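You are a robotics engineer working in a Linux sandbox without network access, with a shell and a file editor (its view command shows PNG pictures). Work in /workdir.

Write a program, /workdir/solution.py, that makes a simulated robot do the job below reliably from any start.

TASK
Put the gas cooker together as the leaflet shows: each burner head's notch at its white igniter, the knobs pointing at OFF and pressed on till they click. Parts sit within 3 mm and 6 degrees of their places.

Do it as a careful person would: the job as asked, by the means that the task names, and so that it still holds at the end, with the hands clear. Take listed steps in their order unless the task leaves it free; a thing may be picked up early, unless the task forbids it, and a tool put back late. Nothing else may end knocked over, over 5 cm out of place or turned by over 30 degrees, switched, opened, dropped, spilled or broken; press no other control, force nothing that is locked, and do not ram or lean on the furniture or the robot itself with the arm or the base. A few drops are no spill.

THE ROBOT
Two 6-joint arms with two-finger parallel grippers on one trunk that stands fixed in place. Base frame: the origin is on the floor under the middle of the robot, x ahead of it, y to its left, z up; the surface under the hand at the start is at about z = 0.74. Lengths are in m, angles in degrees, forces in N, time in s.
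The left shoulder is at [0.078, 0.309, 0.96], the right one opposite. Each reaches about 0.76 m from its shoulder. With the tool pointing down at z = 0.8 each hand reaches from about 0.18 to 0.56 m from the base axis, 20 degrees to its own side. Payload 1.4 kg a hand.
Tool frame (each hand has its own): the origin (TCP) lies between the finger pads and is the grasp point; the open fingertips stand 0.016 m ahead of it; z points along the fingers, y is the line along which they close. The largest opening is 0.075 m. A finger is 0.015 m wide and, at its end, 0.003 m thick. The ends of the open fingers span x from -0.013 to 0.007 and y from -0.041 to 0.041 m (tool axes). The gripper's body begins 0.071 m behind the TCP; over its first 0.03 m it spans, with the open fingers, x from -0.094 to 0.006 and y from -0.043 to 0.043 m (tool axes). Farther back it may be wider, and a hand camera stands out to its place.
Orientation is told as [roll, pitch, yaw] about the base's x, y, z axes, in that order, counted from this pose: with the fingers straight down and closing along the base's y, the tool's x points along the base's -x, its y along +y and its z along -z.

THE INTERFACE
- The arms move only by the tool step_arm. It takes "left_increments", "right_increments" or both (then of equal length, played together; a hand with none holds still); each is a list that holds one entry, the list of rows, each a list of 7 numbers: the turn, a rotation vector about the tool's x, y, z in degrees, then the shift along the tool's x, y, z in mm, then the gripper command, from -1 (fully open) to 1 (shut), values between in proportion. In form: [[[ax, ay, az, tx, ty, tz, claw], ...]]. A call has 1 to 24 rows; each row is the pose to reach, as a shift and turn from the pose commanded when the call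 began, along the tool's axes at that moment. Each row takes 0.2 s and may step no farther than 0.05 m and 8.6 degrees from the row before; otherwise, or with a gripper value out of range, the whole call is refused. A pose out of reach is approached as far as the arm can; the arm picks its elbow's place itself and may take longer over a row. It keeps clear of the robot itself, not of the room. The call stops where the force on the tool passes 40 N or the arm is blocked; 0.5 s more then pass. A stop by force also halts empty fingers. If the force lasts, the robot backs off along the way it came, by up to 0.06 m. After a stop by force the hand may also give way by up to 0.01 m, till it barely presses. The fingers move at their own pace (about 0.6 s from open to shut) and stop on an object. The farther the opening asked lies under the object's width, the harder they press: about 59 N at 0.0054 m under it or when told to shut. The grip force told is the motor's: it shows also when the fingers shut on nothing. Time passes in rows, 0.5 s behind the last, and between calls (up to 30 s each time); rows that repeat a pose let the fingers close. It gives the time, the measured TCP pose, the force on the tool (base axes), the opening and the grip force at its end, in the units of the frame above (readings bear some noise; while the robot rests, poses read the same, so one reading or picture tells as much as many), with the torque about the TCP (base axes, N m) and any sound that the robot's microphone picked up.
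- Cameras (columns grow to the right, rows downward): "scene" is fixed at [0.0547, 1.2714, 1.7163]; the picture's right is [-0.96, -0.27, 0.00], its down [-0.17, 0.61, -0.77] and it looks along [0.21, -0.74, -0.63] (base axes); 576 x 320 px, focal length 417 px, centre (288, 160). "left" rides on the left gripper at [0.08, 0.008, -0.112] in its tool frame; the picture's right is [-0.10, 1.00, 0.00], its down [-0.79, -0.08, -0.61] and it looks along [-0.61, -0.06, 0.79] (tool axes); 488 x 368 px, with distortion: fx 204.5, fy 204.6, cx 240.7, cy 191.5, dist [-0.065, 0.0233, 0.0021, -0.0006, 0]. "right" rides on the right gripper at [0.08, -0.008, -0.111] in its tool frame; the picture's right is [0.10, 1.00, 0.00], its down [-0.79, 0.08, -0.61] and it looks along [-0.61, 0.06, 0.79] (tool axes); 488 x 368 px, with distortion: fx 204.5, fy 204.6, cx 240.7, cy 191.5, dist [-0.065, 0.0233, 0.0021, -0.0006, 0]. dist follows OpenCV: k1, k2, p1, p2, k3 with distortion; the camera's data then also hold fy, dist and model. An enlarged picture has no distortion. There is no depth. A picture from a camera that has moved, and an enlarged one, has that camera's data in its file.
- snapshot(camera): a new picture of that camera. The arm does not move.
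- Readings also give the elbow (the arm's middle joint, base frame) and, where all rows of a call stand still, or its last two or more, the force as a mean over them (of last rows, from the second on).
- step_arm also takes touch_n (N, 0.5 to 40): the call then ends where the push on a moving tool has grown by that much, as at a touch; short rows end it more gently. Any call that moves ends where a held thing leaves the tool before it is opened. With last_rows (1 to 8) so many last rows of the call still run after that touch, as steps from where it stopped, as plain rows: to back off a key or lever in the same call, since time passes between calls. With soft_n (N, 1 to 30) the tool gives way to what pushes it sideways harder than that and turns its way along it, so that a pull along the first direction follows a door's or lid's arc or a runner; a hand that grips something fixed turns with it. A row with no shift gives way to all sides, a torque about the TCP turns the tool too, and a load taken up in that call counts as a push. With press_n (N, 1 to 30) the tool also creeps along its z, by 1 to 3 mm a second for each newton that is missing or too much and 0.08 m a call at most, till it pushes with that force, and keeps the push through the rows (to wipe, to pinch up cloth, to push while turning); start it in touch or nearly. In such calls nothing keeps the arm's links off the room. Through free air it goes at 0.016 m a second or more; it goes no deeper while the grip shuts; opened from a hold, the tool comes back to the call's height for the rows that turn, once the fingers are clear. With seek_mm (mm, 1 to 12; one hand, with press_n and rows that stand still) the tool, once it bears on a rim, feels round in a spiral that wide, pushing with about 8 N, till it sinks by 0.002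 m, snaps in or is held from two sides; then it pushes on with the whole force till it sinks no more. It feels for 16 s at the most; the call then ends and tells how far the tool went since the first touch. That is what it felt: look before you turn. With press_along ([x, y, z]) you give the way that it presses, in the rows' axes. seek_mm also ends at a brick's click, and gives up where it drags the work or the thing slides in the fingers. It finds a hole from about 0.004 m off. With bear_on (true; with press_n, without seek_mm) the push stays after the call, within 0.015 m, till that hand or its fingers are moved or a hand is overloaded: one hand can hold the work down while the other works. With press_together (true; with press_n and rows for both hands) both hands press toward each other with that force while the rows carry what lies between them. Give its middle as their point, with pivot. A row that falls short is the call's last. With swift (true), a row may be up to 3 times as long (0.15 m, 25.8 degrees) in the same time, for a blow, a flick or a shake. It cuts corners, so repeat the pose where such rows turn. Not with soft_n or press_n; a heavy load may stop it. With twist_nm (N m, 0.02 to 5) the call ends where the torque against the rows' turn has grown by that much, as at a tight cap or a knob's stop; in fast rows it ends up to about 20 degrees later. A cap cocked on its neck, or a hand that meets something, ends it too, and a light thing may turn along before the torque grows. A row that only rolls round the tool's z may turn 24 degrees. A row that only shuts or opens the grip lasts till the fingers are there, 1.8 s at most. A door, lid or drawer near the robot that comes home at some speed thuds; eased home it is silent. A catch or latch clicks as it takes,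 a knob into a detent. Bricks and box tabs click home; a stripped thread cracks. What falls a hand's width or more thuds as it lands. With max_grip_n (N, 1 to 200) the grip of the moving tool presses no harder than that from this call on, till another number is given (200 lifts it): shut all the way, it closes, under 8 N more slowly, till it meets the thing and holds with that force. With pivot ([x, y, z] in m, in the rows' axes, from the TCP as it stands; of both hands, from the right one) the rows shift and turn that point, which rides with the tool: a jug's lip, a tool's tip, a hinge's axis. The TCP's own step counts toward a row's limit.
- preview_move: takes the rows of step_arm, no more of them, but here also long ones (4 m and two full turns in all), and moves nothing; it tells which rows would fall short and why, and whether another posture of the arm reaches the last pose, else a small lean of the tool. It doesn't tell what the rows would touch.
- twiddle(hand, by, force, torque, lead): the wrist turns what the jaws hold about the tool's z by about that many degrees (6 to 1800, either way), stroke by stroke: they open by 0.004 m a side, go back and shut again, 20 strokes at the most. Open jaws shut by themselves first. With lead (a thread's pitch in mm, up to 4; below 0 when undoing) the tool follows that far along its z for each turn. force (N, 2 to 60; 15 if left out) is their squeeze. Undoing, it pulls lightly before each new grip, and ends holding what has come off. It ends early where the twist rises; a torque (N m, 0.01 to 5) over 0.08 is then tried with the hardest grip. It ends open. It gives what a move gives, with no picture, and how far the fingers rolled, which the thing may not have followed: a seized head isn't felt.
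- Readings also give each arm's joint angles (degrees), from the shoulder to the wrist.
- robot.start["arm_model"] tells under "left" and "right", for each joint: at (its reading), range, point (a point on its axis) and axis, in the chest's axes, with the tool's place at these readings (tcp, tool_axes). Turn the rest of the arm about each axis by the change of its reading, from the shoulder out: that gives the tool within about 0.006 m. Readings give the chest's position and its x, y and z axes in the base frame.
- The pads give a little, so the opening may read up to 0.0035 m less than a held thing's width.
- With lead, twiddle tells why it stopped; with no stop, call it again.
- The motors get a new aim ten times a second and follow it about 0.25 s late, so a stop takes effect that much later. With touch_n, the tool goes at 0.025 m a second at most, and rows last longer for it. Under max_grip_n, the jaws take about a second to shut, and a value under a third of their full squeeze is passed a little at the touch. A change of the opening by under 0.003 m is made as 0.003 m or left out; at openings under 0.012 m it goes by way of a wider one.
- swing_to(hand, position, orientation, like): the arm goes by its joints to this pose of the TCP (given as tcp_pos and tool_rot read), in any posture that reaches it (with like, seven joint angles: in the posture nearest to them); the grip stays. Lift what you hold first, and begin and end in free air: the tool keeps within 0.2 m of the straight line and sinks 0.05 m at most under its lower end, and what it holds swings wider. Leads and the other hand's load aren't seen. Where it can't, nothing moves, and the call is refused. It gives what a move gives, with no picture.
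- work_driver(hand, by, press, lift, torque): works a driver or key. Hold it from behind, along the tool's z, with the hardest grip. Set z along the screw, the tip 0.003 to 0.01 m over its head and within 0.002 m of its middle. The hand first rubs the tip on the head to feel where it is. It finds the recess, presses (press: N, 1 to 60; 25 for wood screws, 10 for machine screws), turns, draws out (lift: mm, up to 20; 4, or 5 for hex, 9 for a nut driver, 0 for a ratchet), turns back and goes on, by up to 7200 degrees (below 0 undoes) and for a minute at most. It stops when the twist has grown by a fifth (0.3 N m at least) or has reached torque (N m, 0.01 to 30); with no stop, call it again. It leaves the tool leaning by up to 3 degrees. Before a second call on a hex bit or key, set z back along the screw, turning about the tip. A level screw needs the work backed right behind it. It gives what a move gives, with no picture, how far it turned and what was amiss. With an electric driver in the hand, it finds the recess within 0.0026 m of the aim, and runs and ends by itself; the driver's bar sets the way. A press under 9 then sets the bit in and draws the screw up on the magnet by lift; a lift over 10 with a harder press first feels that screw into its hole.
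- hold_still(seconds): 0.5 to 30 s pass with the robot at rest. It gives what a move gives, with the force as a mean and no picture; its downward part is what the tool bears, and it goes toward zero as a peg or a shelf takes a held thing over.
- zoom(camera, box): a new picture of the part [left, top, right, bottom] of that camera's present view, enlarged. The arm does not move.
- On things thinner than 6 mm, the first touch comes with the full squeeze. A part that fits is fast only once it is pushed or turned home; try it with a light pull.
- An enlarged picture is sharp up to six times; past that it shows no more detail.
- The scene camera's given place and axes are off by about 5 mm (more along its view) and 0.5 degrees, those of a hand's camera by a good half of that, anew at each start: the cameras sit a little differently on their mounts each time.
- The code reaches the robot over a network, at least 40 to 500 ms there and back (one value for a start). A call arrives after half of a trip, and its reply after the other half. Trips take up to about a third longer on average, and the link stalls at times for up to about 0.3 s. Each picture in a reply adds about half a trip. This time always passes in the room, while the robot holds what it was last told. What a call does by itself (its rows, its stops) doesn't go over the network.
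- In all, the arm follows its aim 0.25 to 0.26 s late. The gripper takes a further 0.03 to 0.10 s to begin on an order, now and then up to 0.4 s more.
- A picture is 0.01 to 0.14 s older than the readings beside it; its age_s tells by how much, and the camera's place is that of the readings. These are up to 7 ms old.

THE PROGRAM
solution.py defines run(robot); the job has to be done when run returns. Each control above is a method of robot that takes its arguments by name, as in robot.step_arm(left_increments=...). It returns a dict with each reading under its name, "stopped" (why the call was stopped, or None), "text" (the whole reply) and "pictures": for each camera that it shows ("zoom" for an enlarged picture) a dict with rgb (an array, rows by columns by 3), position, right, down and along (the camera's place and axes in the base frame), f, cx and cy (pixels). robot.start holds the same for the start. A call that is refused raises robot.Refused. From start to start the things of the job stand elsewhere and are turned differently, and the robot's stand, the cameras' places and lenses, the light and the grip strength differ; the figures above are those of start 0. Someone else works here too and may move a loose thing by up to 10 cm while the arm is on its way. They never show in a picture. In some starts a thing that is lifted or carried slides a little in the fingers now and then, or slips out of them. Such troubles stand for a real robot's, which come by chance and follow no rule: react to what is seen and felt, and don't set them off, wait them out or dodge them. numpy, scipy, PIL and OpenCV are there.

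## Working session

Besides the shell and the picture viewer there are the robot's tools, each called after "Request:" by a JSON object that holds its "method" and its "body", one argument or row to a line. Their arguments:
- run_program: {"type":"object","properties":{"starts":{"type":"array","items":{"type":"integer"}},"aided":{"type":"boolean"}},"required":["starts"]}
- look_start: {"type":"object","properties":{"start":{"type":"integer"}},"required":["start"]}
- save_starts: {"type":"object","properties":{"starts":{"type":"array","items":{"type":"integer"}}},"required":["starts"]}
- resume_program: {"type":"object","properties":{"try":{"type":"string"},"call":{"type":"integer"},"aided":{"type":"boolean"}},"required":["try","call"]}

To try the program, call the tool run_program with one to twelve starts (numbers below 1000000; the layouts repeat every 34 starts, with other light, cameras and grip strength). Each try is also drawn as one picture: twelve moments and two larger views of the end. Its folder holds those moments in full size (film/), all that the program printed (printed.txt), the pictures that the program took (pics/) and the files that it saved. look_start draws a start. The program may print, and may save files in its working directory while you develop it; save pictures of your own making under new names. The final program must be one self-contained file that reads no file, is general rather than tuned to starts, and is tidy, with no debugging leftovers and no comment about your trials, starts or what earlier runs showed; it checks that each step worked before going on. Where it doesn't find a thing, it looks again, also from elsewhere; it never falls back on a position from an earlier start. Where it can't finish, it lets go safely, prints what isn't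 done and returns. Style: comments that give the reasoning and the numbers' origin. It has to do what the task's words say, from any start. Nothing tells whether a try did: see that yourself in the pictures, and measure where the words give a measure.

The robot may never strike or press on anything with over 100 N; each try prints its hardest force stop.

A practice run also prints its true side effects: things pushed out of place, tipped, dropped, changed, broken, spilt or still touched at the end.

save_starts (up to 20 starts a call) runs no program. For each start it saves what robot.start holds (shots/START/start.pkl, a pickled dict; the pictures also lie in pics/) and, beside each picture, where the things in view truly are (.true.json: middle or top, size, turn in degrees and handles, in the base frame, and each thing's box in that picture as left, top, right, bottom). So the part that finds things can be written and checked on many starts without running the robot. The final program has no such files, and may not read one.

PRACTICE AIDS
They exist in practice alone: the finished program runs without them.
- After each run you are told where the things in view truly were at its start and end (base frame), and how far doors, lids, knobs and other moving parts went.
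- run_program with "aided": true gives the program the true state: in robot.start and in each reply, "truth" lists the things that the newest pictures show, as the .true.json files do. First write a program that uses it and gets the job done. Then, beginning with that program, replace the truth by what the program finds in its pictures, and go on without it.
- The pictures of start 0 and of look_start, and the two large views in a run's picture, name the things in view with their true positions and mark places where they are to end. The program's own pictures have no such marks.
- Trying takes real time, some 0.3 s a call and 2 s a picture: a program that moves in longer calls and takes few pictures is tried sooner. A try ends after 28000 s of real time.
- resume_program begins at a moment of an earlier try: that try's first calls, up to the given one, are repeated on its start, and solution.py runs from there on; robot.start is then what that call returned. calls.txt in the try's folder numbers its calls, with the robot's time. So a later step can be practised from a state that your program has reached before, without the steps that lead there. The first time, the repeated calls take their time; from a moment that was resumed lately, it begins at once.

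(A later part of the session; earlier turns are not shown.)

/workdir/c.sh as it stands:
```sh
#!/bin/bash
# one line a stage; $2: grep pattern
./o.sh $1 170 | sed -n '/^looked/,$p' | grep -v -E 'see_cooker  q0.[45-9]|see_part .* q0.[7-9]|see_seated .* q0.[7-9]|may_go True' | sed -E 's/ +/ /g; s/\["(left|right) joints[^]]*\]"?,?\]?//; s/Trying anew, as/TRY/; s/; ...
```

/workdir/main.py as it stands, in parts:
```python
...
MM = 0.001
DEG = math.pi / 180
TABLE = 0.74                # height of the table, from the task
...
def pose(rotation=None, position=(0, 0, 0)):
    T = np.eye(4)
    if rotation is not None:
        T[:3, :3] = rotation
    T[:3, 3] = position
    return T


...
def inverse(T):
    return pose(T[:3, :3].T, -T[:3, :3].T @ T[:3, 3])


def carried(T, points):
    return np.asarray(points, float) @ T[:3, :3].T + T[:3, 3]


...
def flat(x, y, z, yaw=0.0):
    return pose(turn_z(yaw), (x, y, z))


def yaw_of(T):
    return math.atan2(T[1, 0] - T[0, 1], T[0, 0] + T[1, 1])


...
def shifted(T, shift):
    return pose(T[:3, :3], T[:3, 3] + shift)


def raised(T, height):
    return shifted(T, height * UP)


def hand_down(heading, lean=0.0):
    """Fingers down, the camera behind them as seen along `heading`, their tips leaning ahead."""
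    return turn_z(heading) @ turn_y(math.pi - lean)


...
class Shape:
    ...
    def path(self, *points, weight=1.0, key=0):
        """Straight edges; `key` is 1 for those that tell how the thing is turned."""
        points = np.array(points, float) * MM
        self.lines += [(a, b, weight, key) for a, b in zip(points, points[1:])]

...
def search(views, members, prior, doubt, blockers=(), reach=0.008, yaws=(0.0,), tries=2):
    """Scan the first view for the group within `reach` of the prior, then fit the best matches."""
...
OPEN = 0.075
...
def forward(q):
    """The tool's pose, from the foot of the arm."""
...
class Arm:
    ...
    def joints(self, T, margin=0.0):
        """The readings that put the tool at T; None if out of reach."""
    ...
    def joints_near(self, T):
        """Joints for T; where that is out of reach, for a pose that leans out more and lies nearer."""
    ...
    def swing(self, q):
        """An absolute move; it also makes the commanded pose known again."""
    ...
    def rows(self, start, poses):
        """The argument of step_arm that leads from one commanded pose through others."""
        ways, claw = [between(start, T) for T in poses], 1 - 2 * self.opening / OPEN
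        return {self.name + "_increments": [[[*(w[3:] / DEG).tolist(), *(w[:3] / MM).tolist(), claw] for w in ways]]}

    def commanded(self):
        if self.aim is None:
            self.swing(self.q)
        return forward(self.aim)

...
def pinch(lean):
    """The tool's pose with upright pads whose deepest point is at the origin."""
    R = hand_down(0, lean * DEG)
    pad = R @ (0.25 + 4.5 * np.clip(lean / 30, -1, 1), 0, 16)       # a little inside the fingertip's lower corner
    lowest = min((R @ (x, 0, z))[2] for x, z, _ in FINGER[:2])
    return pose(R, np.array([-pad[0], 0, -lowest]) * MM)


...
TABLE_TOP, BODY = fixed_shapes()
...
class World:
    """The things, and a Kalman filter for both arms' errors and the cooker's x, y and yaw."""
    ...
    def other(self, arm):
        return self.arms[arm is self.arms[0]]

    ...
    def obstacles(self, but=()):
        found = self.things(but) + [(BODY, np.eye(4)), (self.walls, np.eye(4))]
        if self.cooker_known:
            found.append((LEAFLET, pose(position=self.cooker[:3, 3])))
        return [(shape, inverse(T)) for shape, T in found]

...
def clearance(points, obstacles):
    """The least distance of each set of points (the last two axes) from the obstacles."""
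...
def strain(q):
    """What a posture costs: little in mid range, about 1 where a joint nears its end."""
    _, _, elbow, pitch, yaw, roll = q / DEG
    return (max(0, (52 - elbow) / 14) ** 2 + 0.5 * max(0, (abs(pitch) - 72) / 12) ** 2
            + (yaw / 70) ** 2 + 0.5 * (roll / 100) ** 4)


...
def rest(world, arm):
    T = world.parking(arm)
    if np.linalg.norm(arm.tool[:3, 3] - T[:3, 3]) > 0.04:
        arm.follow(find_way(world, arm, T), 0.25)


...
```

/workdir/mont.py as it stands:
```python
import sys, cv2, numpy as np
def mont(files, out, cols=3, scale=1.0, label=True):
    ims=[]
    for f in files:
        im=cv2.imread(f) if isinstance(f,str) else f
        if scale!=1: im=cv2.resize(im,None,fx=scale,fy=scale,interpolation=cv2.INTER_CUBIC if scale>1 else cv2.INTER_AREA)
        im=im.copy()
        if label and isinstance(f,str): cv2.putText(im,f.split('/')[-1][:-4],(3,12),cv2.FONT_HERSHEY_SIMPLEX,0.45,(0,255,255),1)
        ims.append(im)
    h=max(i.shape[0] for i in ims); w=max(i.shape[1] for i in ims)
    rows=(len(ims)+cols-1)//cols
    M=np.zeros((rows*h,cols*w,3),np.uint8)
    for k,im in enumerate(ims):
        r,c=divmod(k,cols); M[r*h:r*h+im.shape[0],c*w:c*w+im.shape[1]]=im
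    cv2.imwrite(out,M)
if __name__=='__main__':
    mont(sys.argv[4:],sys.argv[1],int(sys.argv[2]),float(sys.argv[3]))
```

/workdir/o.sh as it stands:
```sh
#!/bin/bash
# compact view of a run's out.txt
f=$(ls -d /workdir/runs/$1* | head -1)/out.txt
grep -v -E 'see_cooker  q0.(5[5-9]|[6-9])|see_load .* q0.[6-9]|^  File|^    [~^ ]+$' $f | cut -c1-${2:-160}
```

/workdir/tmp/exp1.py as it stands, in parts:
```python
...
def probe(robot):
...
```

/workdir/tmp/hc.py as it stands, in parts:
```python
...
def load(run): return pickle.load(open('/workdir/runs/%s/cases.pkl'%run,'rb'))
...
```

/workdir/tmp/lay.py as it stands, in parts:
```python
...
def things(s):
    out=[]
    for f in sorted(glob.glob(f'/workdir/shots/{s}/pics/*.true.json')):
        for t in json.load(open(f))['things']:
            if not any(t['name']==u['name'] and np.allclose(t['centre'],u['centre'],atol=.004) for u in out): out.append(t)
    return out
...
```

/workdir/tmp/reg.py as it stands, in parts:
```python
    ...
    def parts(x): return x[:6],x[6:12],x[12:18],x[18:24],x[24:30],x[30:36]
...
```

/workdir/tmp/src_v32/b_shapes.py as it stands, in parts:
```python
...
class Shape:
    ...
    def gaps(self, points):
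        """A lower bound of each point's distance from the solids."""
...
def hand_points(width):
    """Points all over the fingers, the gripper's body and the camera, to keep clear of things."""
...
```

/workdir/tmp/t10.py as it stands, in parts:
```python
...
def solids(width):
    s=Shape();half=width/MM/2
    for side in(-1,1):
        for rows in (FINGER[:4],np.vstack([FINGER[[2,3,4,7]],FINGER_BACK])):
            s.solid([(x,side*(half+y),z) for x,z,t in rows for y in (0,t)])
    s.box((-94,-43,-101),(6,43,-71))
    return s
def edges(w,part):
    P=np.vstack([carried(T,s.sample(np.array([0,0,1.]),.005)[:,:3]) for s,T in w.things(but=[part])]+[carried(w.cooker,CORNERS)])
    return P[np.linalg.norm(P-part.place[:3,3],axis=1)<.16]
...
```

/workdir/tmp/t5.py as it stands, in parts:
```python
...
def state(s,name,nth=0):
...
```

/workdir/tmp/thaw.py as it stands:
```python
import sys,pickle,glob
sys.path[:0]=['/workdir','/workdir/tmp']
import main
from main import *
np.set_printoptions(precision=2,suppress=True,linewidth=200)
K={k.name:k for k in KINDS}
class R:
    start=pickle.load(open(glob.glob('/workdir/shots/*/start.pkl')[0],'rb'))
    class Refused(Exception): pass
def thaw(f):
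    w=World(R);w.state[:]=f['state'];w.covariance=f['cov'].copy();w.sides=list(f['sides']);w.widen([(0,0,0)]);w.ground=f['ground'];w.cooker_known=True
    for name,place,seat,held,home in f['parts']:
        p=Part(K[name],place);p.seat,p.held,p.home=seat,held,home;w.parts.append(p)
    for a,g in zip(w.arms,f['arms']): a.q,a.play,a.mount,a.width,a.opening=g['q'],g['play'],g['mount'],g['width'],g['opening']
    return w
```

```bash
cd /workdir && cat src/b_shapes.py | sed -n '/^def cooker_shape/,$p' | head -150; cat tmp/plan.py
```

```text
def cooker_shape():
    s = Shape()
    x, y = HALF_X, HALF_Y
    s.path((-x, -y, 0), (x, -y, 0), (x, y, 0), (-x, y, 0), (-x, -y, 0), weight=0.4)
    s.box((-x, -y, -62), (x, y, 0))
    s.box((x, 62, -30), (x + 31, 78, -14))              # the gas pipe
    for centre, cup, igniter in ((LARGE, 20, 28), (SMALL, 16, 22)):
        mouth = cup - 3.6
        for radius, z, weight in ((34, 0, 0.5), (34, 4, 1), (32, 6, 1), (cup, 6, 0.5), (cup, 20, 1),
                                  (mouth, 20, 1), (mouth - 1.5, 18.5, 1)):
            s.arc(radius, z, centre, weight=weight)
        s.tube(34, 0, 4, centre)
        s.tube(32, 0, 6, centre, weight=0)
        s.tube(cup, 6, 20, centre, bore=mouth)
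        s.tube(mouth, 0, 18.5, centre, bore=mouth - 1.5, weight=0)
        s.tube(2.25, 6, 28, (centre[0], centre[1] - igniter))
        s.tube(1.0, 28, 33, (centre[0], centre[1] - igniter), weight=0)
    for x, y in SPINDLES:
        for radius, z in ((11, 0), (11, 3), (1.8, 14.5)):
            s.arc(radius, z, (x, y))
        s.tube(11, 0, 3, (x, y), weight=0)
        s.tube(2.8, 3, 12.5, (x, y))
        s.path((x, y + 22, 0), (x + 4.45, y + 33, 0), (x - 4.45, y + 33, 0), (x, y + 22, 0))
    return s


def tray_shape():
    s = Shape()
    for radius, z, weight in ((68, 14, 1), (63.4, 14, 1), (54.5, 3, 1), (34.6, 3, 1), (34.6, 0, 0.5)):
        s.arc(radius, z, weight=weight)
    s.tube(54.5, 0, 3, bore=34.6, weight=0)
    for bore, radius, low, high in ((57, 59.5, 3, 6), (60.2, 62.5, 7, 10), (63.4, 66.5, 11.5, 14)):
        s.tube(radius, low, high, bore=bore, weight=0)  # the sloping wall, in steps
    return s


def head_shape(radius, mouth, notch, spigot):
    """The notch is at -y."""
    s = Shape()
    gap = math.asin(notch / radius)
    rim, back = -radius * math.cos(gap), 4.4 - radius
    s.arc(radius, 26, gap=gap)
    s.arc(radius, 13, gap=gap, weight=0.5)
    s.arc(mouth, 26)
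    s.arc(mouth - 1.2, 24.8)
    s.arc(mouth - 1.2, 19, weight=0.5)
    for z in (13, 26):
        s.path((-notch, rim, z), (-notch, back, z), (notch, back, z), (notch, rim, z), weight=2, key=1)
    s.tube(radius, 13, 26, bore=mouth)
    s.tube(mouth, 13, 24.8, bore=mouth - 1.2, weight=0)
    s.tube(mouth, 13, 19, weight=0)
    s.spigot(spigot, 13)
    s.arc(radius - 0.9, 12, gap=gap, under=True)
    return s


def ring_shape():
    s = Shape()
    for radius, z, weight in ((29, 15, 1), (29, 6, 0.5), (13.1, 15, 1), (11.9, 13.8, 1), (11.9, 0, 0.3)):
        s.arc(radius, z, weight=weight)
    s.tube(29, 6, 15, bore=13.1)
    s.tube(16, 0, 13.8, bore=11.9, weight=0)
    s.spigot(17.5, 6, bore=11.9)
    return s


def cap_shape(radius, spigot):
    s = Shape()
    s.arc(radius, 12)
    s.arc(radius, 6)
    s.tube(radius, 6, 12)
    s.tube(radius / 2, 6, 14, weight=0)                 # the dome
    s.spigot(spigot, 6)
    return s


def support_shape():
    """The four arms lie along x and y."""
    s = Shape()
    for radius in (73, 69.6):
        s.arc(radius, 0)
        s.arc(radius, 12)
    s.tube(73, 0, 12, bore=69.6, weight=0)
    profile = (78, 0), (78, 59), (37.4, 59), (37.4, 50.5), (71.6, 50.5), (71.6, 12)
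    for yaw in np.arange(4) * 90 * DEG:
        s.box((71.6, -1.55, 0), (78, 1.55, 59), yaw)
        s.box((37.4, -1.55, 50.5), (78, 1.55, 59), yaw)
        for y in (-1.55, 1.55):
            s.path(*[turn_z(yaw) @ (x, y, z) for x, z in profile], key=1)
    return s


def knob_shape():
    """The white line is at +y."""
    s = Shape()
    s.arc(16.88, 8.94)
    s.arc(17.87, 0)
    s.arc(3, 0, weight=2, under=True)
    s.tube(16.88, 0, 8.94, weight=0)
    s.handle(5.65, 16.5, 8.94, 20.7, 2.35)
    s.path(*[(x, y, 21.05) for x, y in ((-1.06, 3.9), (-1.06, 16.45), (1.06, 16.45), (1.06, 3.9), (-1.06, 3.9))],
           weight=2, key=1)
    return s


# A finger in the tool's frame: x, z and how thick it is there.  The first row is the corner of
# its tip on the camera's side, which is the lowest point of a hand that leans.
FINGER = np.array([(6.5, 16, 3.1), (-6, 16, 3.1), (-26, -11.5, 7.8), (7, -11.5, 7.8),
                   (8.3, -54, 24.4), (-58, -54, 24.4), (-92, -71, 30), (8.3, -71, 30)])
# By touch, its back is fuller than it looks.
FINGER_BACK = np.array([(-33, -16, 9), (-50, -28, 13), (-73, -38, 17), (-92, -54, 24), (-92, -71, 30)])
TIP = np.array([FINGER[0, 0], 0, FINGER[0, 1]]) * MM


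def finger_edges(width):
    """The outlines of the fingers that their own camera sees."""
    s = Shape()
    half = width / MM / 2
    for side in (-1, 1):
        for chain in (((6.6, 3.1, 15.8), (7, 7.8, -11.5), (8.3, 24.4, -54)),
                      ((6.5, 0.2, 16), (-6, 0, 15.3), (-38.4, 0.7, -28.5))):
            s.path(*[(x, side * (half + y), z) for x, y, z in chain])
    return s


def hand_shape(width):
    """What of the hand hides things from its own camera."""
    s = Shape()
    half = width / MM / 2
    for side in (-1, 1):
        for rows in (FINGER[:4], FINGER[2:6], FINGER[4:]):
            s.solid([(x, side * (half + y), z) for x, z, thick in rows for y in (0, thick)])
    s.box((-95, -70, -110), (8, 70, -68))
    return s


@lru_cache(maxsize=32)
def hand_solids(width):
    """The fingers and the gripper's body, as the corners of other things meet them."""
    s = Shape()
    for side in (-1, 1):
        for rows in (FINGER[:4], np.vstack([FINGER[[2, 3, 4, 7]], FINGER_BACK])):
            s.solid([(x, side * (width / MM / 2 + y), z) for x, z, thick in rows for y in (0, thick)])
    s.box((-94, -43, -101), (6, 43, -71))
    return s


def hand_points(width):
    """Points all over the fingers, the gripper's body and the camera, to keep clear of things."""
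    corners = np.vstack([FINGER[[7, 4, 3, 0, 1]], FINGER_BACK])
import sys,pickle,time;sys.path[:0]=['/workdir','/workdir/tmp']
from main import *
from lay import things,cooker
NAMES={'burner tray':TRAY,'large burner head':LARGE_HEAD,'small burner head':SMALL_HEAD,'brass flame ring':RING,'large burner cap':LARGE_CAP,'small burner cap':SMALL_CAP,'pan support':SUPPORT,'control knob':KNOB}
class Rb: pass
def fill(w,T):
    C=cooker(T);w.state[18:]=C[0,3],C[1,3],yaw_of(C);w.cooker_known=True
    w.parts=[Part(NAMES[t['name']],flat(*t['centre'][:2],TABLE,t['yaw']*DEG+NAMES[t['name']].yaw)) for t in T if t['name'] in NAMES]
    w.note_ground()
def desc(w,p,plan):
    if not np.isfinite(plan.cost): return 'NONE'
    g=plan.grasp;a=plan.arm;q0=a.joints(g.tool(w.where(p)@g.swing));q1=a.joints(g.tool(plan.spot if plan.seat is None else w.cooker@plan.seat))
    return '%s%.1f%s l%d e%d/%d r%d/%d'%(a.name[0].upper(),plan.cost,'*' if plan.seat is None else '',math.acos(-g.place[2,2])/DEG+.5,q0[2]/DEG,q1[2]/DEG,q0[5]/DEG,q1[5]/DEG)
if __name__=='__main__':
  for s in map(int,sys.argv[1:]):
    r=Rb();r.start=pickle.load(open(f'shots/{s}/start.pkl','rb'));w=World(r);fill(w,things(s));t0=time.time();out=[]
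    for step in STEPS:
        for kind,at in sorted(step,key=lambda j:-carried(w.cooker,[j[1][0]*MM,0,0])[1]):
            p=max([p for p in w.parts if p.kind is kind and p.seat is None],key=lambda p:p.place[1,3])
            seat=flat(at[0]*MM,at[1]*MM,kind.seated,kind.yaw);o=[]
            for _ in range(4):
                plan=make_plan(w,p,seat);o.append(desc(w,p,plan))
                if plan.spot is None: break
                p.place=plan.spot
            p.seat=seat
            if len(o)>1 or plan.cost>1.8: out.append(kind.name+': '+' > '.join(o))
    print(s,'%.0fs'%(time.time()-t0),' | '.join(out),flush=True)
```

```bash
cd /workdir && ls runs/033_start110/ov | grep -E '^(184|217|250|251)' ; python mont.py tmp/m.png 2 1 runs/033_start110/ov/184_see_part.png runs/033_start110/ov/217_see_part.png runs/033_start110/ov/250_see_part.png runs/033_start110/ov/251_see_part.png; grep -rh "short" runs/*/out.txt | cut -c1-400 | sort | uniq -c | sort -rn | head -8; python - <<'E'
import sys;sys.path[:0]=['/workdir','/workdir/tmp']
from lay import things
for t in things(8): print(t['name'],t['centre'],t['yaw'])
E
```

```text
184_see_part.png
217_see_part.png
250_see_part.png
251_see_part.png
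      2 main.Trouble: the arm fell short
      2 Trying anew, as the arm fell short.
      2     raise Trouble("the arm fell short")
      1 small head: the arm fell short
      1 large head: the arm fell short
      1 PROBE open 70 dh 80 lean 0 d 62 short [-0.8  0.8 -0.5] edge [-10.7 -60.3 -27.1] [ 0.99 -0.17 -0.01] model gap 6.0 [-42.   -51.1  -32.75] table
      1 PROBE open 70 dh 80 lean 0 d 56 short [-0.2 -0.2  0.1] edge [-10.1 -55.6 -26. ] [ 0.98 -0.18  0.  ] model gap 4.2 [-34.   -46.95 -22.12] table
      1 PROBE open 70 dh 80 lean 0 d 48 short [-0.7 -1.   0.4] edge [ -8.9 -49.4 -24.5] [ 0.98 -0.18  0.  ] model gap -2.0 [-34.   -46.95 -22.12] table
gas cooker [0.444, 0.1, 0.786] 96.0
burner tray [0.357, 0.627, 0.747] 168.0
large burner head [0.186, -0.036, 0.753] -88.0
brass flame ring [0.233, 0.049, 0.747] 5.0
large burner cap [0.24, 0.466, 0.747] 26.0
pan support [0.605, 0.665, 0.77] 84.0
burner tray [0.229, -0.25, 0.747] 83.0
small burner head [0.349, 0.431, 0.753] -37.0
small burner cap [0.231, 0.134, 0.747] -82.0
pan support [0.43, -0.263, 0.77] -127.0
control knob [0.225, 0.201, 0.75] -75.0
control knob [0.231, 0.305, 0.75] 103.0
```

View /workdir/tmp/m.png

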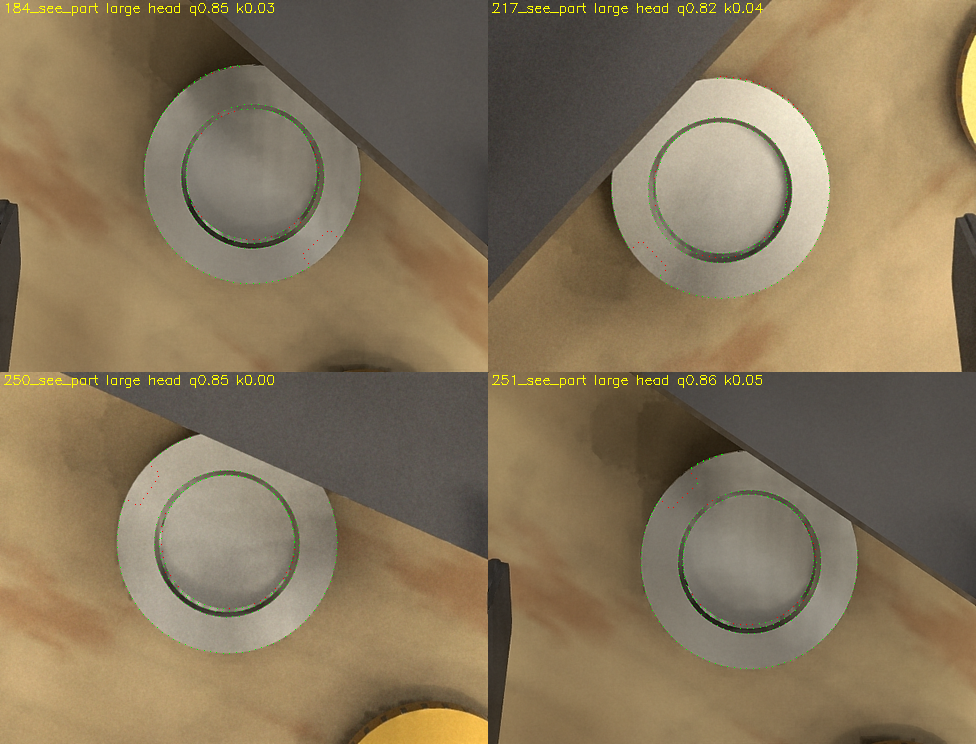

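```bash
cd /workdir && cat > tmp/t12.py <<'E'
from t10 import *
def brute2(s,name,nth,depth,opening,hs=5):
    w,part,seat=state(s,name,nth);obs=w.obstacles(but=[part]);E=edges(w,part)
    body=[o for o in obs if o[0] is BODY];rest_=[o for o in obs if o[0] is not BODY]
    H=hand_points(opening*MM);S=solids(opening*MM)
    print(s,name,part.place[:3,3],yaw_of(part.place)/DEG)
    for arm in w.arms:
        for lean in range(-60,61,6):
            res=[]
            for h in range(0,360,hs):
                T=part.place@flat(0,0,0,h*DEG)@shifted(pinch(lean),np.array([0,0,depth])*MM)
                if arm.joints(T,2*DEG) is None or arm.joints(raised(T,.03),2*DEG) is None: continue
                b=min(clearance(carried(raised(T,z),H),body) for z in (0,.015,.03,.05))
                g=min(clearance(carried(raised(T,z),H),rest_) for z in (0,.03))
                r=S.gaps(carried(inverse(T),E)).min()
                t=(carried(T,H)[:,2]-TABLE).min()
                if min(b,g,r)>-.005: res.append((round(min(b,g,r)/MM),h,round(b/MM),round(min(g,r)/MM),round(t/MM),float(round(strain(arm.joints(T)),1))))
            if res: print(arm.name,lean,sorted(res,reverse=True)[:6],len(res))
if __name__=='__main__':
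    brute2(8,'large head',0,13,70)
E
python tmp/t12.py; sed -n '/^def hand_points/,$p' src/b_shapes.py
```

```text
8 large head [ 0.186 -0.036  0.74 ] -88.0
left -42 [(-2, 95, 10, -2, 7, 0.3), (-2, 90, 14, -2, 7, 0.2), (-4, 100, 7, -4, 7, 0.3), (-4, 85, 13, -4, 7, 0.2), (-5, 80, 10, -5, 7, 0.4)] 5
left -36 [(4, 95, 10, 4, 13, 0.2), (2, 90, 13, 2, 13, 0.2), (1, 100, 7, 1, 13, 0.2), (0, 85, 12, 0, 13, 0.2), (-1, 105, 4, -1, 13, 0.3), (-1, 80, 9, -1, 13, 0.1)] 10
left -30 [(9, 95, 9, 9, 13, 0.2), (8, 90, 12, 8, 13, 0.2), (8, 85, 12, 8, 13, 0.1), (7, 80, 8, 7, 13, 0.1), (6, 100, 6, 8, 13, 0.2), (5, 75, 5, 6, 13, 0.1)] 12
left -24 [(13, 90, 13, 16, 13, 0.1), (12, 85, 12, 16, 13, 0.1), (9, 95, 9, 16, 13, 0.1), (9, 80, 9, 16, 13, 0.1), (6, 100, 6, 16, 13, 0.2), (6, 75, 6, 13, 13, 0.1)] 13
left -18 [(13, 90, 13, 16, 13, 0.1), (13, 85, 13, 18, 13, 0.1), (10, 95, 10, 16, 13, 0.1), (9, 80, 9, 19, 13, 0.1), (7, 100, 7, 17, 13, 0.2), (6, 75, 6, 20, 13, 0.1)] 14
left -12 [(14, 90, 14, 17, 13, 0.1), (13, 85, 13, 18, 13, 0.1), (11, 95, 11, 17, 13, 0.1), (10, 80, 10, 20, 13, 0.1), (7, 100, 7, 17, 13, 0.1), (7, 75, 7, 22, 13, 0.0)] 13
left -6 [(15, 90, 15, 20, 13, 0.1), (14, 85, 14, 20, 13, 0.1), (11, 95, 11, 20, 13, 0.1), (11, 80, 11, 20, 13, 0.0), (8, 100, 8, 20, 13, 0.1), (8, 75, 8, 22, 13, 0.0)] 10
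left 0 [(6, 95, 6, 22, 13, 0.1), (6, 90, 6, 22, 13, 0.1), (6, 85, 6, 21, 13, 0.1), (6, 80, 6, 22, 13, 0.0), (2, 100, 2, 22, 13, 0.2), (1, 75, 1, 22, 13, 0.0)] 8
left 6 [(-3, 95, -3, 24, 13, 0.1), (-3, 90, -3, 23, 13, 0.1), (-3, 85, -3, 23, 13, 0.1), (-3, 80, -3, 23, 13, 0.1)] 4
right -60 [(-5, 50, -5, 3, -26, 0.6)] 1
right -54 [(-3, 55, -3, -3, -15, 0.5)] 1
right -48 [(-1, 60, -1, 0, -4, 0.4), (-4, 65, 1, -4, -4, 0.3), (-4, 55, -4, 4, -4, 0.4)] 3
right -42 [(-2, 95, 10, -2, 7, 0.1), (-2, 90, 14, -2, 7, 0.2), (-2, 65, 1, -2, 7, 0.3), (-2, 60, -2, 2, 7, 0.3), (-4, 100, 7, -4, 7, 0.1), (-4, 85, 13, -4, 7, 0.2)] 10
right -36 [(4, 95, 10, 4, 13, 0.1), (2, 90, 13, 2, 13, 0.1), (1, 100, 7, 1, 13, 0.1), (0, 85, 12, 0, 13, 0.1), (0, 65, 0, 2, 13, 0.3), (-1, 105, 4, -1, 13, 0.1)] 13
right -30 [(9, 95, 9, 9, 13, 0.1), (8, 90, 12, 8, 13, 0.1), (8, 85, 12, 8, 13, 0.1), (7, 80, 8, 7, 13, 0.1), (6, 100, 6, 8, 13, 0.1), (5, 75, 5, 6, 13, 0.2)] 12
right -24 [(13, 90, 13, 16, 13, 0.1), (12, 85, 12, 16, 13, 0.1), (9, 95, 9, 16, 13, 0.1), (9, 80, 9, 16, 13, 0.1), (6, 100, 6, 16, 13, 0.1), (6, 75, 6, 13, 13, 0.1)] 13
right -18 [(13, 90, 13, 16, 13, 0.1), (13, 85, 13, 18, 13, 0.1), (10, 95, 10, 16, 13, 0.0), (9, 80, 9, 19, 13, 0.1), (7, 100, 7, 17, 13, 0.0), (6, 75, 6, 20, 13, 0.1)] 14
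right -12 [(14, 90, 14, 17, 13, 0.0), (13, 85, 13, 18, 13, 0.1), (11, 95, 11, 17, 13, 0.0), (10, 80, 10, 20, 13, 0.1), (7, 100, 7, 17, 13, 0.0), (7, 75, 7, 22, 13, 0.1)] 13
right -6 [(15, 90, 15, 20, 13, 0.0), (14, 85, 14, 20, 13, 0.1), (11, 95, 11, 20, 13, 0.0), (11, 80, 11, 20, 13, 0.1), (8, 100, 8, 20, 13, 0.0), (8, 75, 8, 22, 13, 0.1)] 10
right 0 [(6, 95, 6, 22, 13, 0.0), (6, 90, 6, 22, 13, 0.0), (6, 85, 6, 21, 13, 0.1), (6, 80, 6, 22, 13, 0.1), (2, 100, 2, 22, 13, 0.0), (1, 75, 1, 22, 13, 0.1)] 8
right 6 [(-3, 95, -3, 24, 13, 0.0), (-3, 90, -3, 23, 13, 0.1), (-3, 85, -3, 23, 13, 0.1), (-3, 80, -3, 23, 13, 0.1)] 4
def hand_points(width):
    """Points all over the fingers, the gripper's body and the camera, to keep clear of things."""
    corners = np.vstack([FINGER[[7, 4, 3, 0, 1]], FINGER_BACK])
    rim = [a + t * (b - a) for a, b in zip(corners, corners[1:]) for t in np.arange(4) / 4]
    points = [(x, side * (width / MM / 2 + y), z) for x, z, thick in rim for y in (0, thick) for side in (-1, 1)]
    points += [(x, y, z) for x in (-94, -44, 6) for y in (-43, 0, 43) for z in (-71, -101)]
    points += [turn_z(a) @ (r, 0, z) - (44, 0, 0) for r, z in ((43, -120), (43, -140), (31, -170), (31, -205))
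               for a in np.arange(8) * 45 * DEG]
    points += [(x, y, z) for x, z in ((91, -105), (103, -123), (84, -141), (69, -122)) for y in (-23, 0, 23)]
    points += [(x, 0, -118) for x in (20, 35, 50)]
    return np.array(points) * MM
```

```bash
cd /workdir && cat > solution.py <<'E'
import sys; sys.path.insert(0,'/workdir')
import pickle
from main import *
def run(robot):
    w=World(robot);out=[];rng=np.random.default_rng(1)
    for arm in w.arms:
        rest(w,w.other(arm))
        arm.swing(arm.joints_near(pose(hand_down(0,-10*DEG),(0.26,0.04*np.sign(arm.foot[1]),0.93))))
        n=0
        while n<330:
            y=rng.uniform(-.05,.35)*np.sign(arm.foot[1]);x=rng.uniform(.17,.215);lean=rng.uniform(-35,15);h=rng.uniform(-50,50);op=rng.choice([58,70,70])*MM
            T=flat(x,y,TABLE+rng.uniform(0,.025),h*DEG)@pinch(lean)
            P=raised(T,.025)
            if arm.joints(T) is None or arm.joints(P) is None: continue
            g=min(BODY.gaps(carried(X,hand_points(op))).min() for X in (T,P))
            if not -.012<g<.025: continue
            n+=1;arm.opening=op
            hi=shifted(raised(T,.12),np.array([.05,0,0]))
            if arm.joints(hi) is None: hi=P
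            r=robot.preview_move(**arm.rows(arm.commanded(),[forward(arm.joints(X)) for X in (hi,P,T)]))
            out.append(dict(arm=arm.name,T=T,P=P,op=op,text=r['text'],g=g,x=x,y=y,lean=lean,h=h,aim=arm.aim))
        arm.opening=OPEN
    pickle.dump(out,open('probe.pkl','wb'))
    print(out[0]['text']);print([o['text'] for o in out if 'short' in o['text']][:2])
E
echo ok
```

```text
ok
```

Request:
{"method": "run_program", "body": {
  "starts": [110]
}}

```text
start 110: the program ran to its end; ended at 106 s after 665 calls; force stops 0; side effects: none; picture: runs/034_start110/film.png
truly, at the start (base frame, m): gas cooker middle [0.444, 0.101, 0.786], turned 96.0 degrees; burner tray middle [0.357, 0.627, 0.747], turned 168.0 degrees; large burner head middle [0.186, -0.036, 0.753], turned -88.0 degrees; brass flame ring middle [0.233, 0.049, 0.747], turned 5.0 degrees; large burner cap middle [0.239, 0.467, 0.747], turned 26.0 degrees; pan support middle [0.605, 0.665, 0.77], turned 84.0 degrees; burner tray middle [0.229, -0.249, 0.747], turned 84.0 degrees; small burner head middle [0.349, 0.431, 0.753], turned -37.0 degrees; small burner cap middle [0.231, 0.134, 0.747], turned -82.0 degrees; pan support middle [0.43, -0.263, 0.77], turned -127.0 degrees; control knob middle [0.225, 0.201, 0.75], turned -75.0 degrees; control knob middle [0.231, 0.305, 0.75], turned 103.0 degrees
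truly, at the end (base frame, m): gas cooker middle [0.444, 0.101, 0.786], turned 96.0 degrees; burner tray middle [0.357, 0.627, 0.747], turned 168.0 degrees; large burner head middle [0.186, -0.036, 0.753], turned -88.0 degrees; brass flame ring middle [0.233, 0.049, 0.747], turned 5.0 degrees; large burner cap middle [0.239, 0.467, 0.747], turned 26.0 degrees; pan support middle [0.605, 0.665, 0.77], turned 84.0 degrees; burner tray middle [0.229, -0.249, 0.747], turned 84.0 degrees; small burner head middle [0.349, 0.431, 0.753], turned -37.0 degrees; small burner cap middle [0.231, 0.134, 0.747], turned -82.0 degrees; pan support middle [0.43, -0.263, 0.77], turned -127.0 degrees; control knob middle [0.225, 0.201, 0.75], turned -75.0 degrees; control knob middle [0.231, 0.305, 0.75], turned 103.0 degrees
every row is in reach
["left hand would fall short: row 2, 3 (row 2: the arm would meet the robot's body; short by 0.022 m and 0.0 degrees; no clear posture reaches the last pose from here; it does with the tool turned by [-6.0, 14.0, -1.0] degrees about the base axes)", "left hand would fall short: row 2 (row 2: the arm would meet the robot's body; short by 0.02 m and 0.0 degrees; another posture of the arm reaches the last pose)"]
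```

```bash
cd /workdir && cat > tmp/t13.py <<'E'
import sys,pickle,re;sys.path[:0]=['/workdir','/workdir/tmp']
from main import *
np.set_printoptions(precision=1,suppress=True,linewidth=200)
D=pickle.load(open('runs/034_start110/probe.pkl','rb'))
for d in D:
    t=d['text'];m=re.search(r'short: row ([\d, ]+)',t)
    d['rows']=[int(x) for x in re.findall(r'\d',m.group(1))] if m else []
    d['body']='body' in t
if __name__=='__main__':
    import collections
    print(collections.Counter((tuple(d['rows']),d['body']) for d in D))
    for lo in range(-12,25,3):
        s=[d for d in D if lo<=d['g']/MM<lo+3]
        print(lo,len(s),'fail3',sum(3 in d['rows'] for d in s),'fail2',sum(2 in d['rows'] for d in s),'any',sum(bool(d['rows']) for d in s))
    for d in [d for d in D if d['rows'] and d['g']>.006][:40]:
        H=hand_points(d['op']);gs=[BODY.gaps(carried(d[k],H)) for k in 'PT']
        print(d['arm'],d['rows'],'x %.0f y %.0f z %.0f lean %.0f h %.0f op %.0f'%(d['x']/MM,d['y']/MM,d['T'][2,3]/MM,d['lean'],d['h'],d['op']/MM),[('%.0f'%(g.min()/MM),(H[g.argmin()]/MM).round().tolist()) for g in gs],re.search(r'short by [\d.]+',d['text']).group(0))
E
python tmp/t13.py
```

```text
Counter({((), False): 463, ((2, 3), True): 148, ((2,), True): 27, ((3,), True): 15, ((1, 2, 3), True): 5, ((1, 2), True): 2})
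-12 47 fail3 35 fail2 34 any 36
-9 63 fail3 52 fail2 48 any 52
-6 47 fail3 39 fail2 35 any 39
-3 59 fail3 32 fail2 37 any 40
0 63 fail3 9 fail2 23 any 25
3 62 fail3 1 fail2 5 any 5
6 58 fail3 0 fail2 0 any 0
9 55 fail3 0 fail2 0 any 0
12 53 fail3 0 fail2 0 any 0
15 56 fail3 0 fail2 0 any 0
18 50 fail3 0 fail2 0 any 0
21 37 fail3 0 fail2 0 any 0
24 10 fail3 0 fail2 0 any 0
```

```bash
cd /workdir && cat > tmp/t14.py <<'E'
from thaw import *
def look(run,name='large head'):
    P=pickle.load(open(f'/workdir/runs/{run}/plans.pkl','rb'))
    P=[p for p in P if p['world']['parts'][p['part']][0]==name]
    for p in (P[0],P[-1]):
        w=thaw(p['world']);part=w.parts[p['part']];print(run,part.place[:3,3]/MM,yaw_of(part.place)/DEG)
        obs=w.obstacles(but=[part]);H=hand_points(.07)
        for arm in w.arms:
            print('  ',arm.name,arm.error[:6]/DEG,arm.error[6:]/MM)
            for lean in (-32,-25,-18,-12,-6,0):
                res=[]
                for h in range(-30,31,10):
                    T=flat(*part.place[:3,3],h*DEG)@shifted(pinch(lean),np.array([0,0,13])*MM)
                    qs=[arm.joints(raised(T,z)) for z in (0,.015,.03)]
                    if any(q is None for q in qs): res.append('   -   ');continue
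                    b=min(BODY.gaps(carried(shifted(forward(q),arm.foot),H)).min() for q in qs)
                    g=min(clearance(carried(raised(T,z),H),obs) for z in (0,.015,.03))
                    res.append('%3.0f/%3.0f'%(g/MM,b/MM))
                print('     ',lean,' '.join(res))
for r in ('033_start110','032_start76'): look(r)
E
PYTHONPATH=tmp python tmp/t14.py
```

```text
Traceback (most recent call last):
  File "/workdir/tmp/t14.py", line 1, in <module>
    from thaw import *
  File "/workdir/tmp/thaw.py", line 3, in <module>
    import main
  File "/workdir/main.py", line 15, in <module>
    import cv2
ModuleNotFoundError: No module named 'cv2'
```

```bash
cd /workdir && export PYTHONPATH=$PYTHONPATH:tmp; python tmp/t14.py
```

```text
033_start110 [186.78 -31.09 740.  ] 0.16144364105342174
   left [ 1.76 -0.04 -0.55  2.47 -0.78  2.27] [ 2.92 -2.27 -4.17]
      -32   2/ -7   5/ -2   8/  3  11/  7   8/  2   5/ -3   2/ -6
      -25   1/ -9   4/ -3  10/  2  15/  6  10/  2   4/ -4   1/ -8
      -18  -0/-11   5/ -5  11/  1  15/  5  11/  1   5/ -4  -0/-10
      -12  -2/-15   5/ -7  10/ -0  16/  5  10/ -0   5/ -6  -2/-13
      -6  -9/-22   2/-11  11/ -1  15/  5  11/ -1   2/-10  -9/-20
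      0 -16/-28  -6/-19   5/ -8   6/  3   5/ -8  -6/-18 -16/-27
   right [ 1.31  0.27 -0.54 -2.45  0.03 -0.78] [-2.9   2.09 -0.28]
      -32   2/ -1   5/  2   8/  8  11/ 15   8/ 11   5/  5   2/  1
      -25   1/ -1   4/  4  10/  8  15/ 14  10/ 11   4/  5   1/  2
      -18  -0/ -1   5/  3  11/  8  15/ 15  11/ 11   5/  7  -0/  1
      -12  -2/ -1   5/  3  10/  9  16/ 15  10/ 12   5/  7  -2/  2
      -6  -9/ -7   2/  3  11/ 10  15/ 16  11/ 12   2/  7  -9/ -3
      0 -16/-14  -6/ -5   5/  6   6/  9   5/ 10  -6/ -0 -16/-10
033_start110 [187.57 -32.62 740.  ] -7.000528063274607
   left [ 1.57  0.28 -0.74  2.38 -0.91  2.14] [ 2.77 -1.88 -4.04]
      -32   2/ -7   6/ -3   8/  1  10/  6   9/  2   6/ -1   2/ -7
      -25   1/ -9   5/ -4  10/  1  16/  7  10/  2   5/ -3   1/ -7
      -18   0/-10   5/ -4  11/  2  16/  7  11/  2   5/ -4   0/ -9
      -12  -1/-13   6/ -5  11/  1  17/  6  11/  1   6/ -4  -1/-12
      -6  -8/-20   3/ -9  11/  0  15/  6  11/  0   3/ -9  -8/-19
      0 -15/-26  -5/-17   5/ -6   6/  4   5/ -7  -5/-17 -15/-26
   right [ 1.29  0.38 -0.55 -2.56  0.07 -0.85] [-2.84  1.39 -0.28]
      -32   2/ -1   6/  2   8/  8  10/ 15   9/ 11   6/  6   2/  1
      -25   1/ -2   5/  4  10/  8  16/ 15  10/ 11   5/  5   1/  2
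      -18   0/ -1   5/  4  11/  8  16/ 15  11/ 11   5/  6   0/  2
      -12  -1/ -1   6/  4  11/  9  17/ 15  11/ 12   6/  7  -1/  1
      -6  -8/ -7   3/  3  11/ 10  15/ 16  11/ 13   3/  7  -8/ -3
      0 -15/-14  -5/ -4   5/  6   6/  9   5/ 10  -5/ -0 -15/-10
032_start76 [187.11 -30.91 740.  ] 139.95111544475267
   left [ 1.74 -0.02 -0.65  2.54 -0.79  2.3 ] [ 2.65 -2.05 -4.72]
      -32   2/ -8   5/ -2   7/  3  10/  7   8/  2   5/ -2   2/ -6
      -25   1/ -8   5/ -3  10/  2  15/  6  10/  2   5/ -4   1/ -8
      -18  -0/-10   5/ -4  11/  1  16/  6  11/  1   5/ -4  -0/-10
      -12  -1/-14   5/ -6  11/  0  16/  6  11/  0   5/ -5  -1/-13
      -6  -8/-21   2/-10  11/ -1  15/  6  11/ -1   2/-10  -8/-20
      0 -15/-27  -6/-18   5/ -7   6/  3   5/ -8  -6/-18 -15/-27
   right [ 1.33  0.56 -0.64 -2.46 -0.12 -0.49] [-2.62  1.76  1.35]
      -32   2/ -1   5/  3   7/  8  10/ 15   8/ 11   5/  6   2/  2
      -25   1/ -0   5/  4  10/  8  15/ 15  10/ 11   5/  5   1/  2
      -18  -0/ -0   5/  4  11/  9  16/ 15  11/ 11   5/  7  -0/  2
      -12  -1/ -1   5/  4  11/  9  16/ 16  11/ 12   5/  7  -1/  2
      -6  -8/ -7   2/  3  11/ 11  15/ 17  11/ 13   2/  7  -8/ -3
      0 -15/-14  -6/ -4   5/  6   6/  8   5/  9  -6/ -0 -15/-10
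032_start76 [587.72  77.83 848.67] 105.32381163186339
   left [ 1.54 -0.03 -0.4   2.38 -0.99  2.  ] [ 2.73 -2.15 -3.9 ]
      -32    -       -       -       -       -       -       -   
      -25    -       -       -       -       -       -       -   
      -18    -       -       -       -       -       -       -   
      -12    -       -       -       -       -       -       -   
      -6    -       -       -       -       -       -       -   
      0    -       -       -       -       -       -       -   
   right [ 1.42  0.49 -0.52 -2.54 -0.12 -0.49] [-2.72  1.73  1.44]
      -32    -       -       -       -       -       -       -   
      -25    -       -       -       -       -       -       -   
      -18    -       -       -       -       -       -       -   
      -12    -       -       -       -       -       -       -   
      -6    -       -       -       -       -       -       -   
      0    -       -       -       -       -       -       -   
```

```bash
cd /workdir && ./c.sh 033_start79 'knob' 700; echo; ./c.sh 033_start86 'knob' 700; grep -h "SEATED knob" runs/03[23]_*/out.txt | sort | awk '{print}' | cut -c16- | paste -sd' '; sed -n '/^def locate/,$p' src/c_vision.py
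```

```text
knob left cost 4.7 lean 48 span 34 from [0.37, 0.327, 0.74] t=372 at [-0.0 -0.1 0.1|0.1 -0.2 0.0] held [0.9 -2.2 1.1|0.0 -0.2 -0.4] width 32.2 [0.8 -2.4 38.8|0.5 0.0 -6.1] [0.4 1.5 15.3|-0.8 0.2 -0.1] [1.9 -0.6 13.7|1.1 0.1 1.1] 279_see_cooker q0.35 k0.29 [1.4 -3.5 0.4|0.1 0.1 0.5] 280_see_cooker q0.39 k0.27 [-2.0 -1.4 1.5|-0.3 0.2 -0.1] 281_see_cooker q0.33 k0.43 [0.2 -0.3 -0.0|-0.4 -0.0 -0.1] [-4.4 3.2 9.2|-0.0 0.5 -2.0] 285_see_cooker q0.38 k0.56 [-0.0 -0.0 -0.0|-0.0 0.0 0.0] [1.0 -5.8 24.0|-0.6 -0.1 1.2] 288_see_cooker q0.39 k0.64 [1.0 -1.0 -0.1|0.3 -0.2 0.2] [-0.4 -2.8 12.1|-1.6 -0.1 0.0] rub [0.2 0.2 5.5|0.8 0.5 -0.7] press 4 295_see_cooker q0.38 k0.23 [-2.0 0.2 -0.0|-0.4 0.0 -0.0] 296
knob left cost 5.4 lean 48 span 34 from [0.392, 0.257, 0.74] t=454 at [-0.1 0.6 -0.6|0.0 0.3 -0.0] held [-0.5 -1.6 1.1|-0.3 0.1 6.0] width 32.2 [4.0 -2.8 32.8|-0.0 0.1 -1.1] 313_see_cooker q0.28 k0.32 [-3.9 -4.7 2.3|-0.6 0.7 -0.9] 314_see_cooker q0.17 k0.17 [-19.2 -38.1 1.0|0.0 -0.2 -12.1] TRY the cooker is not seen clearly. release knob [0.404, 0.25, 0.739] tilt 1 lean 48
knob left cost 7.8 lean 48 span 34 from [0.4, 0.25, 0.74] t=510 at [0.9 1.1 -0.6|-0.3 0.2 -0.1] held [-0.4 -2.2 0.8|-0.2 0.1 3.0] width 32.2 [5.3 -2.0 35.2|0.2 0.0 5.2] [-0.1 0.1 15.9|0.1 -0.3 -0.4] [0.1 0.1 8.7|-0.1 0.3 -0.0] press 4 [0.4 -0.3 0.9|-0.2 0.2 0.0] press 16 353_see_cooker q0.39 k0.65 [-0.4 -0.3 -0.3|-0.4 0.3 0.1] [1.3 -0.6 1.3|0.2 -0.3 1.0] press 24 !! 551.6 None 'heard: snap'] SEATED knob [0.9 -0.5 0.0|-0.0 0.1 0.0]
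INSPECT t=556 SEATED pan support [-0.3 0.2 0.0|0.6 -0.2 0.2] SEATED pan support [1.5 0.3 0.0|0.2 -0.1 0.1] SEATED small cap [0.3 -0.3 0.0|0.1 -0.0 0.1] SEATED large cap [0.5 0.6 0.0|-0.2 0.4 -0.6] SEATED tray [0.2 -0.0 0.0|-0.0 0.2 0.0] SEATED tray [0.5 -0.6 0.0|-0.1 -0.0 -0.0] A knob has clicked on, but it is not seen to point at OFF. real 1332s

knob left cost 0.6 lean 24 span 11 from [0.377, 0.238, 0.74] t=552 at [-0.4 0.8 -0.8|-0.1 0.1 -0.2] held [-0.1 0.5 -0.2|-0.4 0.1 -0.2] width 11.2 [0.5 2.6 32.8|0.2 -0.1 0.1] [2.1 -2.0 18.8|-0.3 -0.1 0.6] [1.6 -0.5 13.8|0.3 -0.1 0.1] [-0.5 -0.7 12.8|-0.4 0.0 0.1] [0.5 1.2 12.1|0.2 -0.1 -0.2] rub [1.8 -0.2 10.0|-0.0 -0.6 -0.4] press 4 [2.3 0.3 2.0|-0.0 -0.8 -0.3] press 16 !! 593.9 None 'heard: snap'] SEATED knob [2.4 0.6 0.0|-0.2 0.1 -0.2]
knob left cost 1.6 lean 12 span 34 from [0.366, 0.176, 0.74] t=599 at [-0.9 0.5 0.7|-0.3 -0.0 0.1] held [-1.8 -0.2 -0.3|0.4 0.7 -0.2] width 34.4 [1.2 0.7 35.0|0.2 0.1 1.4] [1.4 0.4 16.6|-0.2 -0.0 0.0] [0.8 0.2 11.7|-0.0 -0.1 -0.1] [0.7 1.2 8.5|0.2 -0.7 -0.1] press 4 [3.0 3.2 0.9|1.0 0.3 0.6] press 16 [1.0 1.2 3.4|0.4 -1.1 -0.5] press 24 !! 640.0 None 'heard: snap'] lag [ 0.1 -0.12 -2.36 1.62 0. -0. ] q [-25.5 46.8 63.1 59.9 8.8 47.5] 381_see_seated knob q0.68 k0.68 [1.3 1.4 2.4|-0.2 -0.7 -1.3] SEATED knob [2.9 1.5 0.0|-0.2 -0.7 -1.3]
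INSPECT t=646 384_see_seated pan support q0.69 k0.70 [-0.2 -0.0 0.5|-0.0 -0.2 0.4] SEATED pan support [0.1 0.2 0.0|-0.0 -0.2 0.4] 387_see_seated pan support q0.61 k0.63 [0.5 -0.1 0.4|-0.1 0.0 -0.1] SEATED pan support [0.6 -0.6 0.0|-0.1 0.0 -0.1] SEATED small cap [2.3 -1.4 0.0|-0.0 -0.0 0.7] SEATED small cap [1.6 -1.2 0.0|0.5 0.3 0.1] lag [-0.08 1.61 -2.46 1.96 0.7 0.41] q [-4.6 49.5 50. 53.9 -1.6 -0.9] SEATED large cap [0.1 -0.2 0.0|0.2 -0.0 1.1] lag [-0.4 -0.09 -2.31 1.98 0.55 -0.4 ] q [-4.9 48. 52.6 57.7 -1.4 -1. ] SEATED tray [0.1 -0.1 0.0|-0.1 -0.0 0.0] SEATED tray [-0.4 0.4 0.0|0.1 0.1 -0.0] A knob has clicked on, but it is not seen to point at OFF. real 1294s
[-0.0 0.9 0.0|0.3 -0.0 0.2] [-0.1 0.7 0.0|0.0 -0.2 -1.0] [-0.1 1.0 0.0|0.2 0.1 0.1] [-0.1 1.4 0.0|0.2 0.2 -0.7] [-0.2 1.0 0.0|-0.1 -0.0 0.2] [-0.4 0.5 0.0|-0.1 0.1 -1.0] [-0.4 0.9 0.0|0.0 0.2 -0.5] [-0.5 0.2 0.0|0.3 -0.1 0.0] [-0.5 0.2 0.0|0.5 -0.1 -0.7] [-0.6 0.3 0.0|-0.0 0.5 -0.3] [-0.8 0.6 0.0|0.0 -0.2 -0.1] [-1.0 0.8 0.0|0.4 0.2 -0.5] [-1.0 1.2 0.0|-0.1 0.2 1.2] [-1.1 1.2 0.0|-0.1 0.0 -0.9] [-1.4 -0.1 0.0|-0.2 -0.1 0.2] [-1.5 0.5 0.0|-0.0 0.3 0.6] [-1.6 1.0 0.0|-0.2 0.1 -1.0] [-2.0 0.5 0.0|0.4 -0.1 0.7] [-2.0 1.1 0.0|-0.1 0.1 0.8] [-2.0 1.2 0.0|0.3 0.1 0.9] [-2.0 1.4 0.0|0.1 -0.1 0.4] [-2.2 -0.1 0.0|-0.1 0.1 0.6] [-2.5 1.3 0.0|0.1 -0.6 -1.0] [-4.7 0.7 0.0|0.1 0.0 -0.0] [0.0 0.8 0.0|-0.1 0.2 0.2] [0.1 0.7 0.0|-0.2 -0.3 -2.2] [0.4 -0.3 0.0|-0.0 0.3 -0.1] [0.4 1.2 0.0|-0.2 -0.2 -0.5] [0.4 1.3 0.0|0.0 -0.6 0.2] [0.5 0.6 0.0|-0.2 0.3 -1.4] [0.6 0.9 0.0|-0.1 -0.0 -0.1] [0.6 1.3 0.0|0.2 0.6 0.2] [0.7 0.7 0.0|-0.1 0.5 -0.7] [0.8 0.5 0.0|0.1 0.3 0.5] [0.8 0.9 0.0|-0.2 0.2 -0.1] [0.8 2.1 0.0|-0.1 -0.1 -0.4] [0.9 -0.5 0.0|-0.0 0.1 0.0] [1.2 -1.2 0.0|0.1 0.3 -0.5] [1.2 -2.1 0.0|-0.5 0.5 -0.2] [1.4 0.2 0.0|0.0 0.3 -0.9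] [1.6 1.3 0.0|0.3 0.1 -0.1] [1.9 0.9 0.0|-0.2 0.6 -1.1] [2.4 0.6 0.0|-0.2 0.1 -0.2] [2.9 1.5 0.0|-0.2 -0.7 -1.3]
def locate(view, kind, prior, doubt, blockers, reach, trust=1.0, tries=13):
    """Find a part within `reach` of the prior; a poor match is tried anew from other heights and tilts.

    Quite another turn than the prior's is taken only if its key edges agree better by `trust` (0 to 1)."""
    best = Sighting(prior)
    nudges = [np.zeros(6)] + [k * s * doubt[i] * np.eye(6)[i] for k in (1.5, 3) for i in (2, 3, 4) for s in (1, -1)]
    for nudge in nudges[:tries]:
        seen = search([view], kind.members, prior @ from_vector(nudge), doubt, blockers, reach)
        if kind.folds and seen.keyed + 3 * trust < 1:
            T = find_turn(view, kind.shape, seen.place, 2 * math.pi / kind.folds)
            turned = fit([view], kind.members, T, T, doubt, blockers)
            if turned.keyed > max(seen.keyed, trust) + trust:
                seen = turned
        best = max(best, seen, key=lambda s: s.quality)
        if best.quality > 0.6:
            break
    return best
```

```bash
cd /workdir && ./c.sh 033_start79 'knob' 2000 | head -1 | cut -c690-; ls runs/033_start79/ov | grep -E '^(27[6-9]|28[0-9]|31[0-4])' | paste -sd' '; cd runs/033_start79/ov;  python ../../../mont.py ../../../tmp/m.png 3 0.9 279_* 280_* 281_* 285_* 313_* 314_*
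```

```text
0 -0.0] 296_see_cooker q0.33 k0.21 [0.2 -0.3 -0.0|-0.2 -0.1 0.0] [-0.9 -0.7 1.3|-0.3 -0.2 -0.8] press 16 299_see_cooker q0.39 k0.37 [-0.4 1.3 -0.6|-0.5 0.1 -0.4] 300_see_cooker q0.39 k0.54 [0.1 0.0 0.1|0.1 0.0 0.0] [-1.4 -0.4 1.8|-1.2 -0.9 1.0] press 24 !! 449.4 None 'heard: snap'] 303_see_cooker q0.39 k0.61 [-0.0 -0.1 0.1|-0.3 0.1 -0.0] SEATED knob [-4.7 0.7 0.0|0.1 0.0 -0.0]
276_see_cooker.png 277_see_cooker.png 278_see_load.png 279_see_cooker.png 280_see_cooker.png 281_see_cooker.png 282_see_load.png 283_see_cooker.png 284_see_cooker.png 285_see_cooker.png 286_see_load.png 287_see_cooker.png 288_see_cooker.png 289_see_load.png 310_see_cooker.png 311_see_cooker.png 312_see_load.png 313_see_cooker.png 314_see_cooker.png
```

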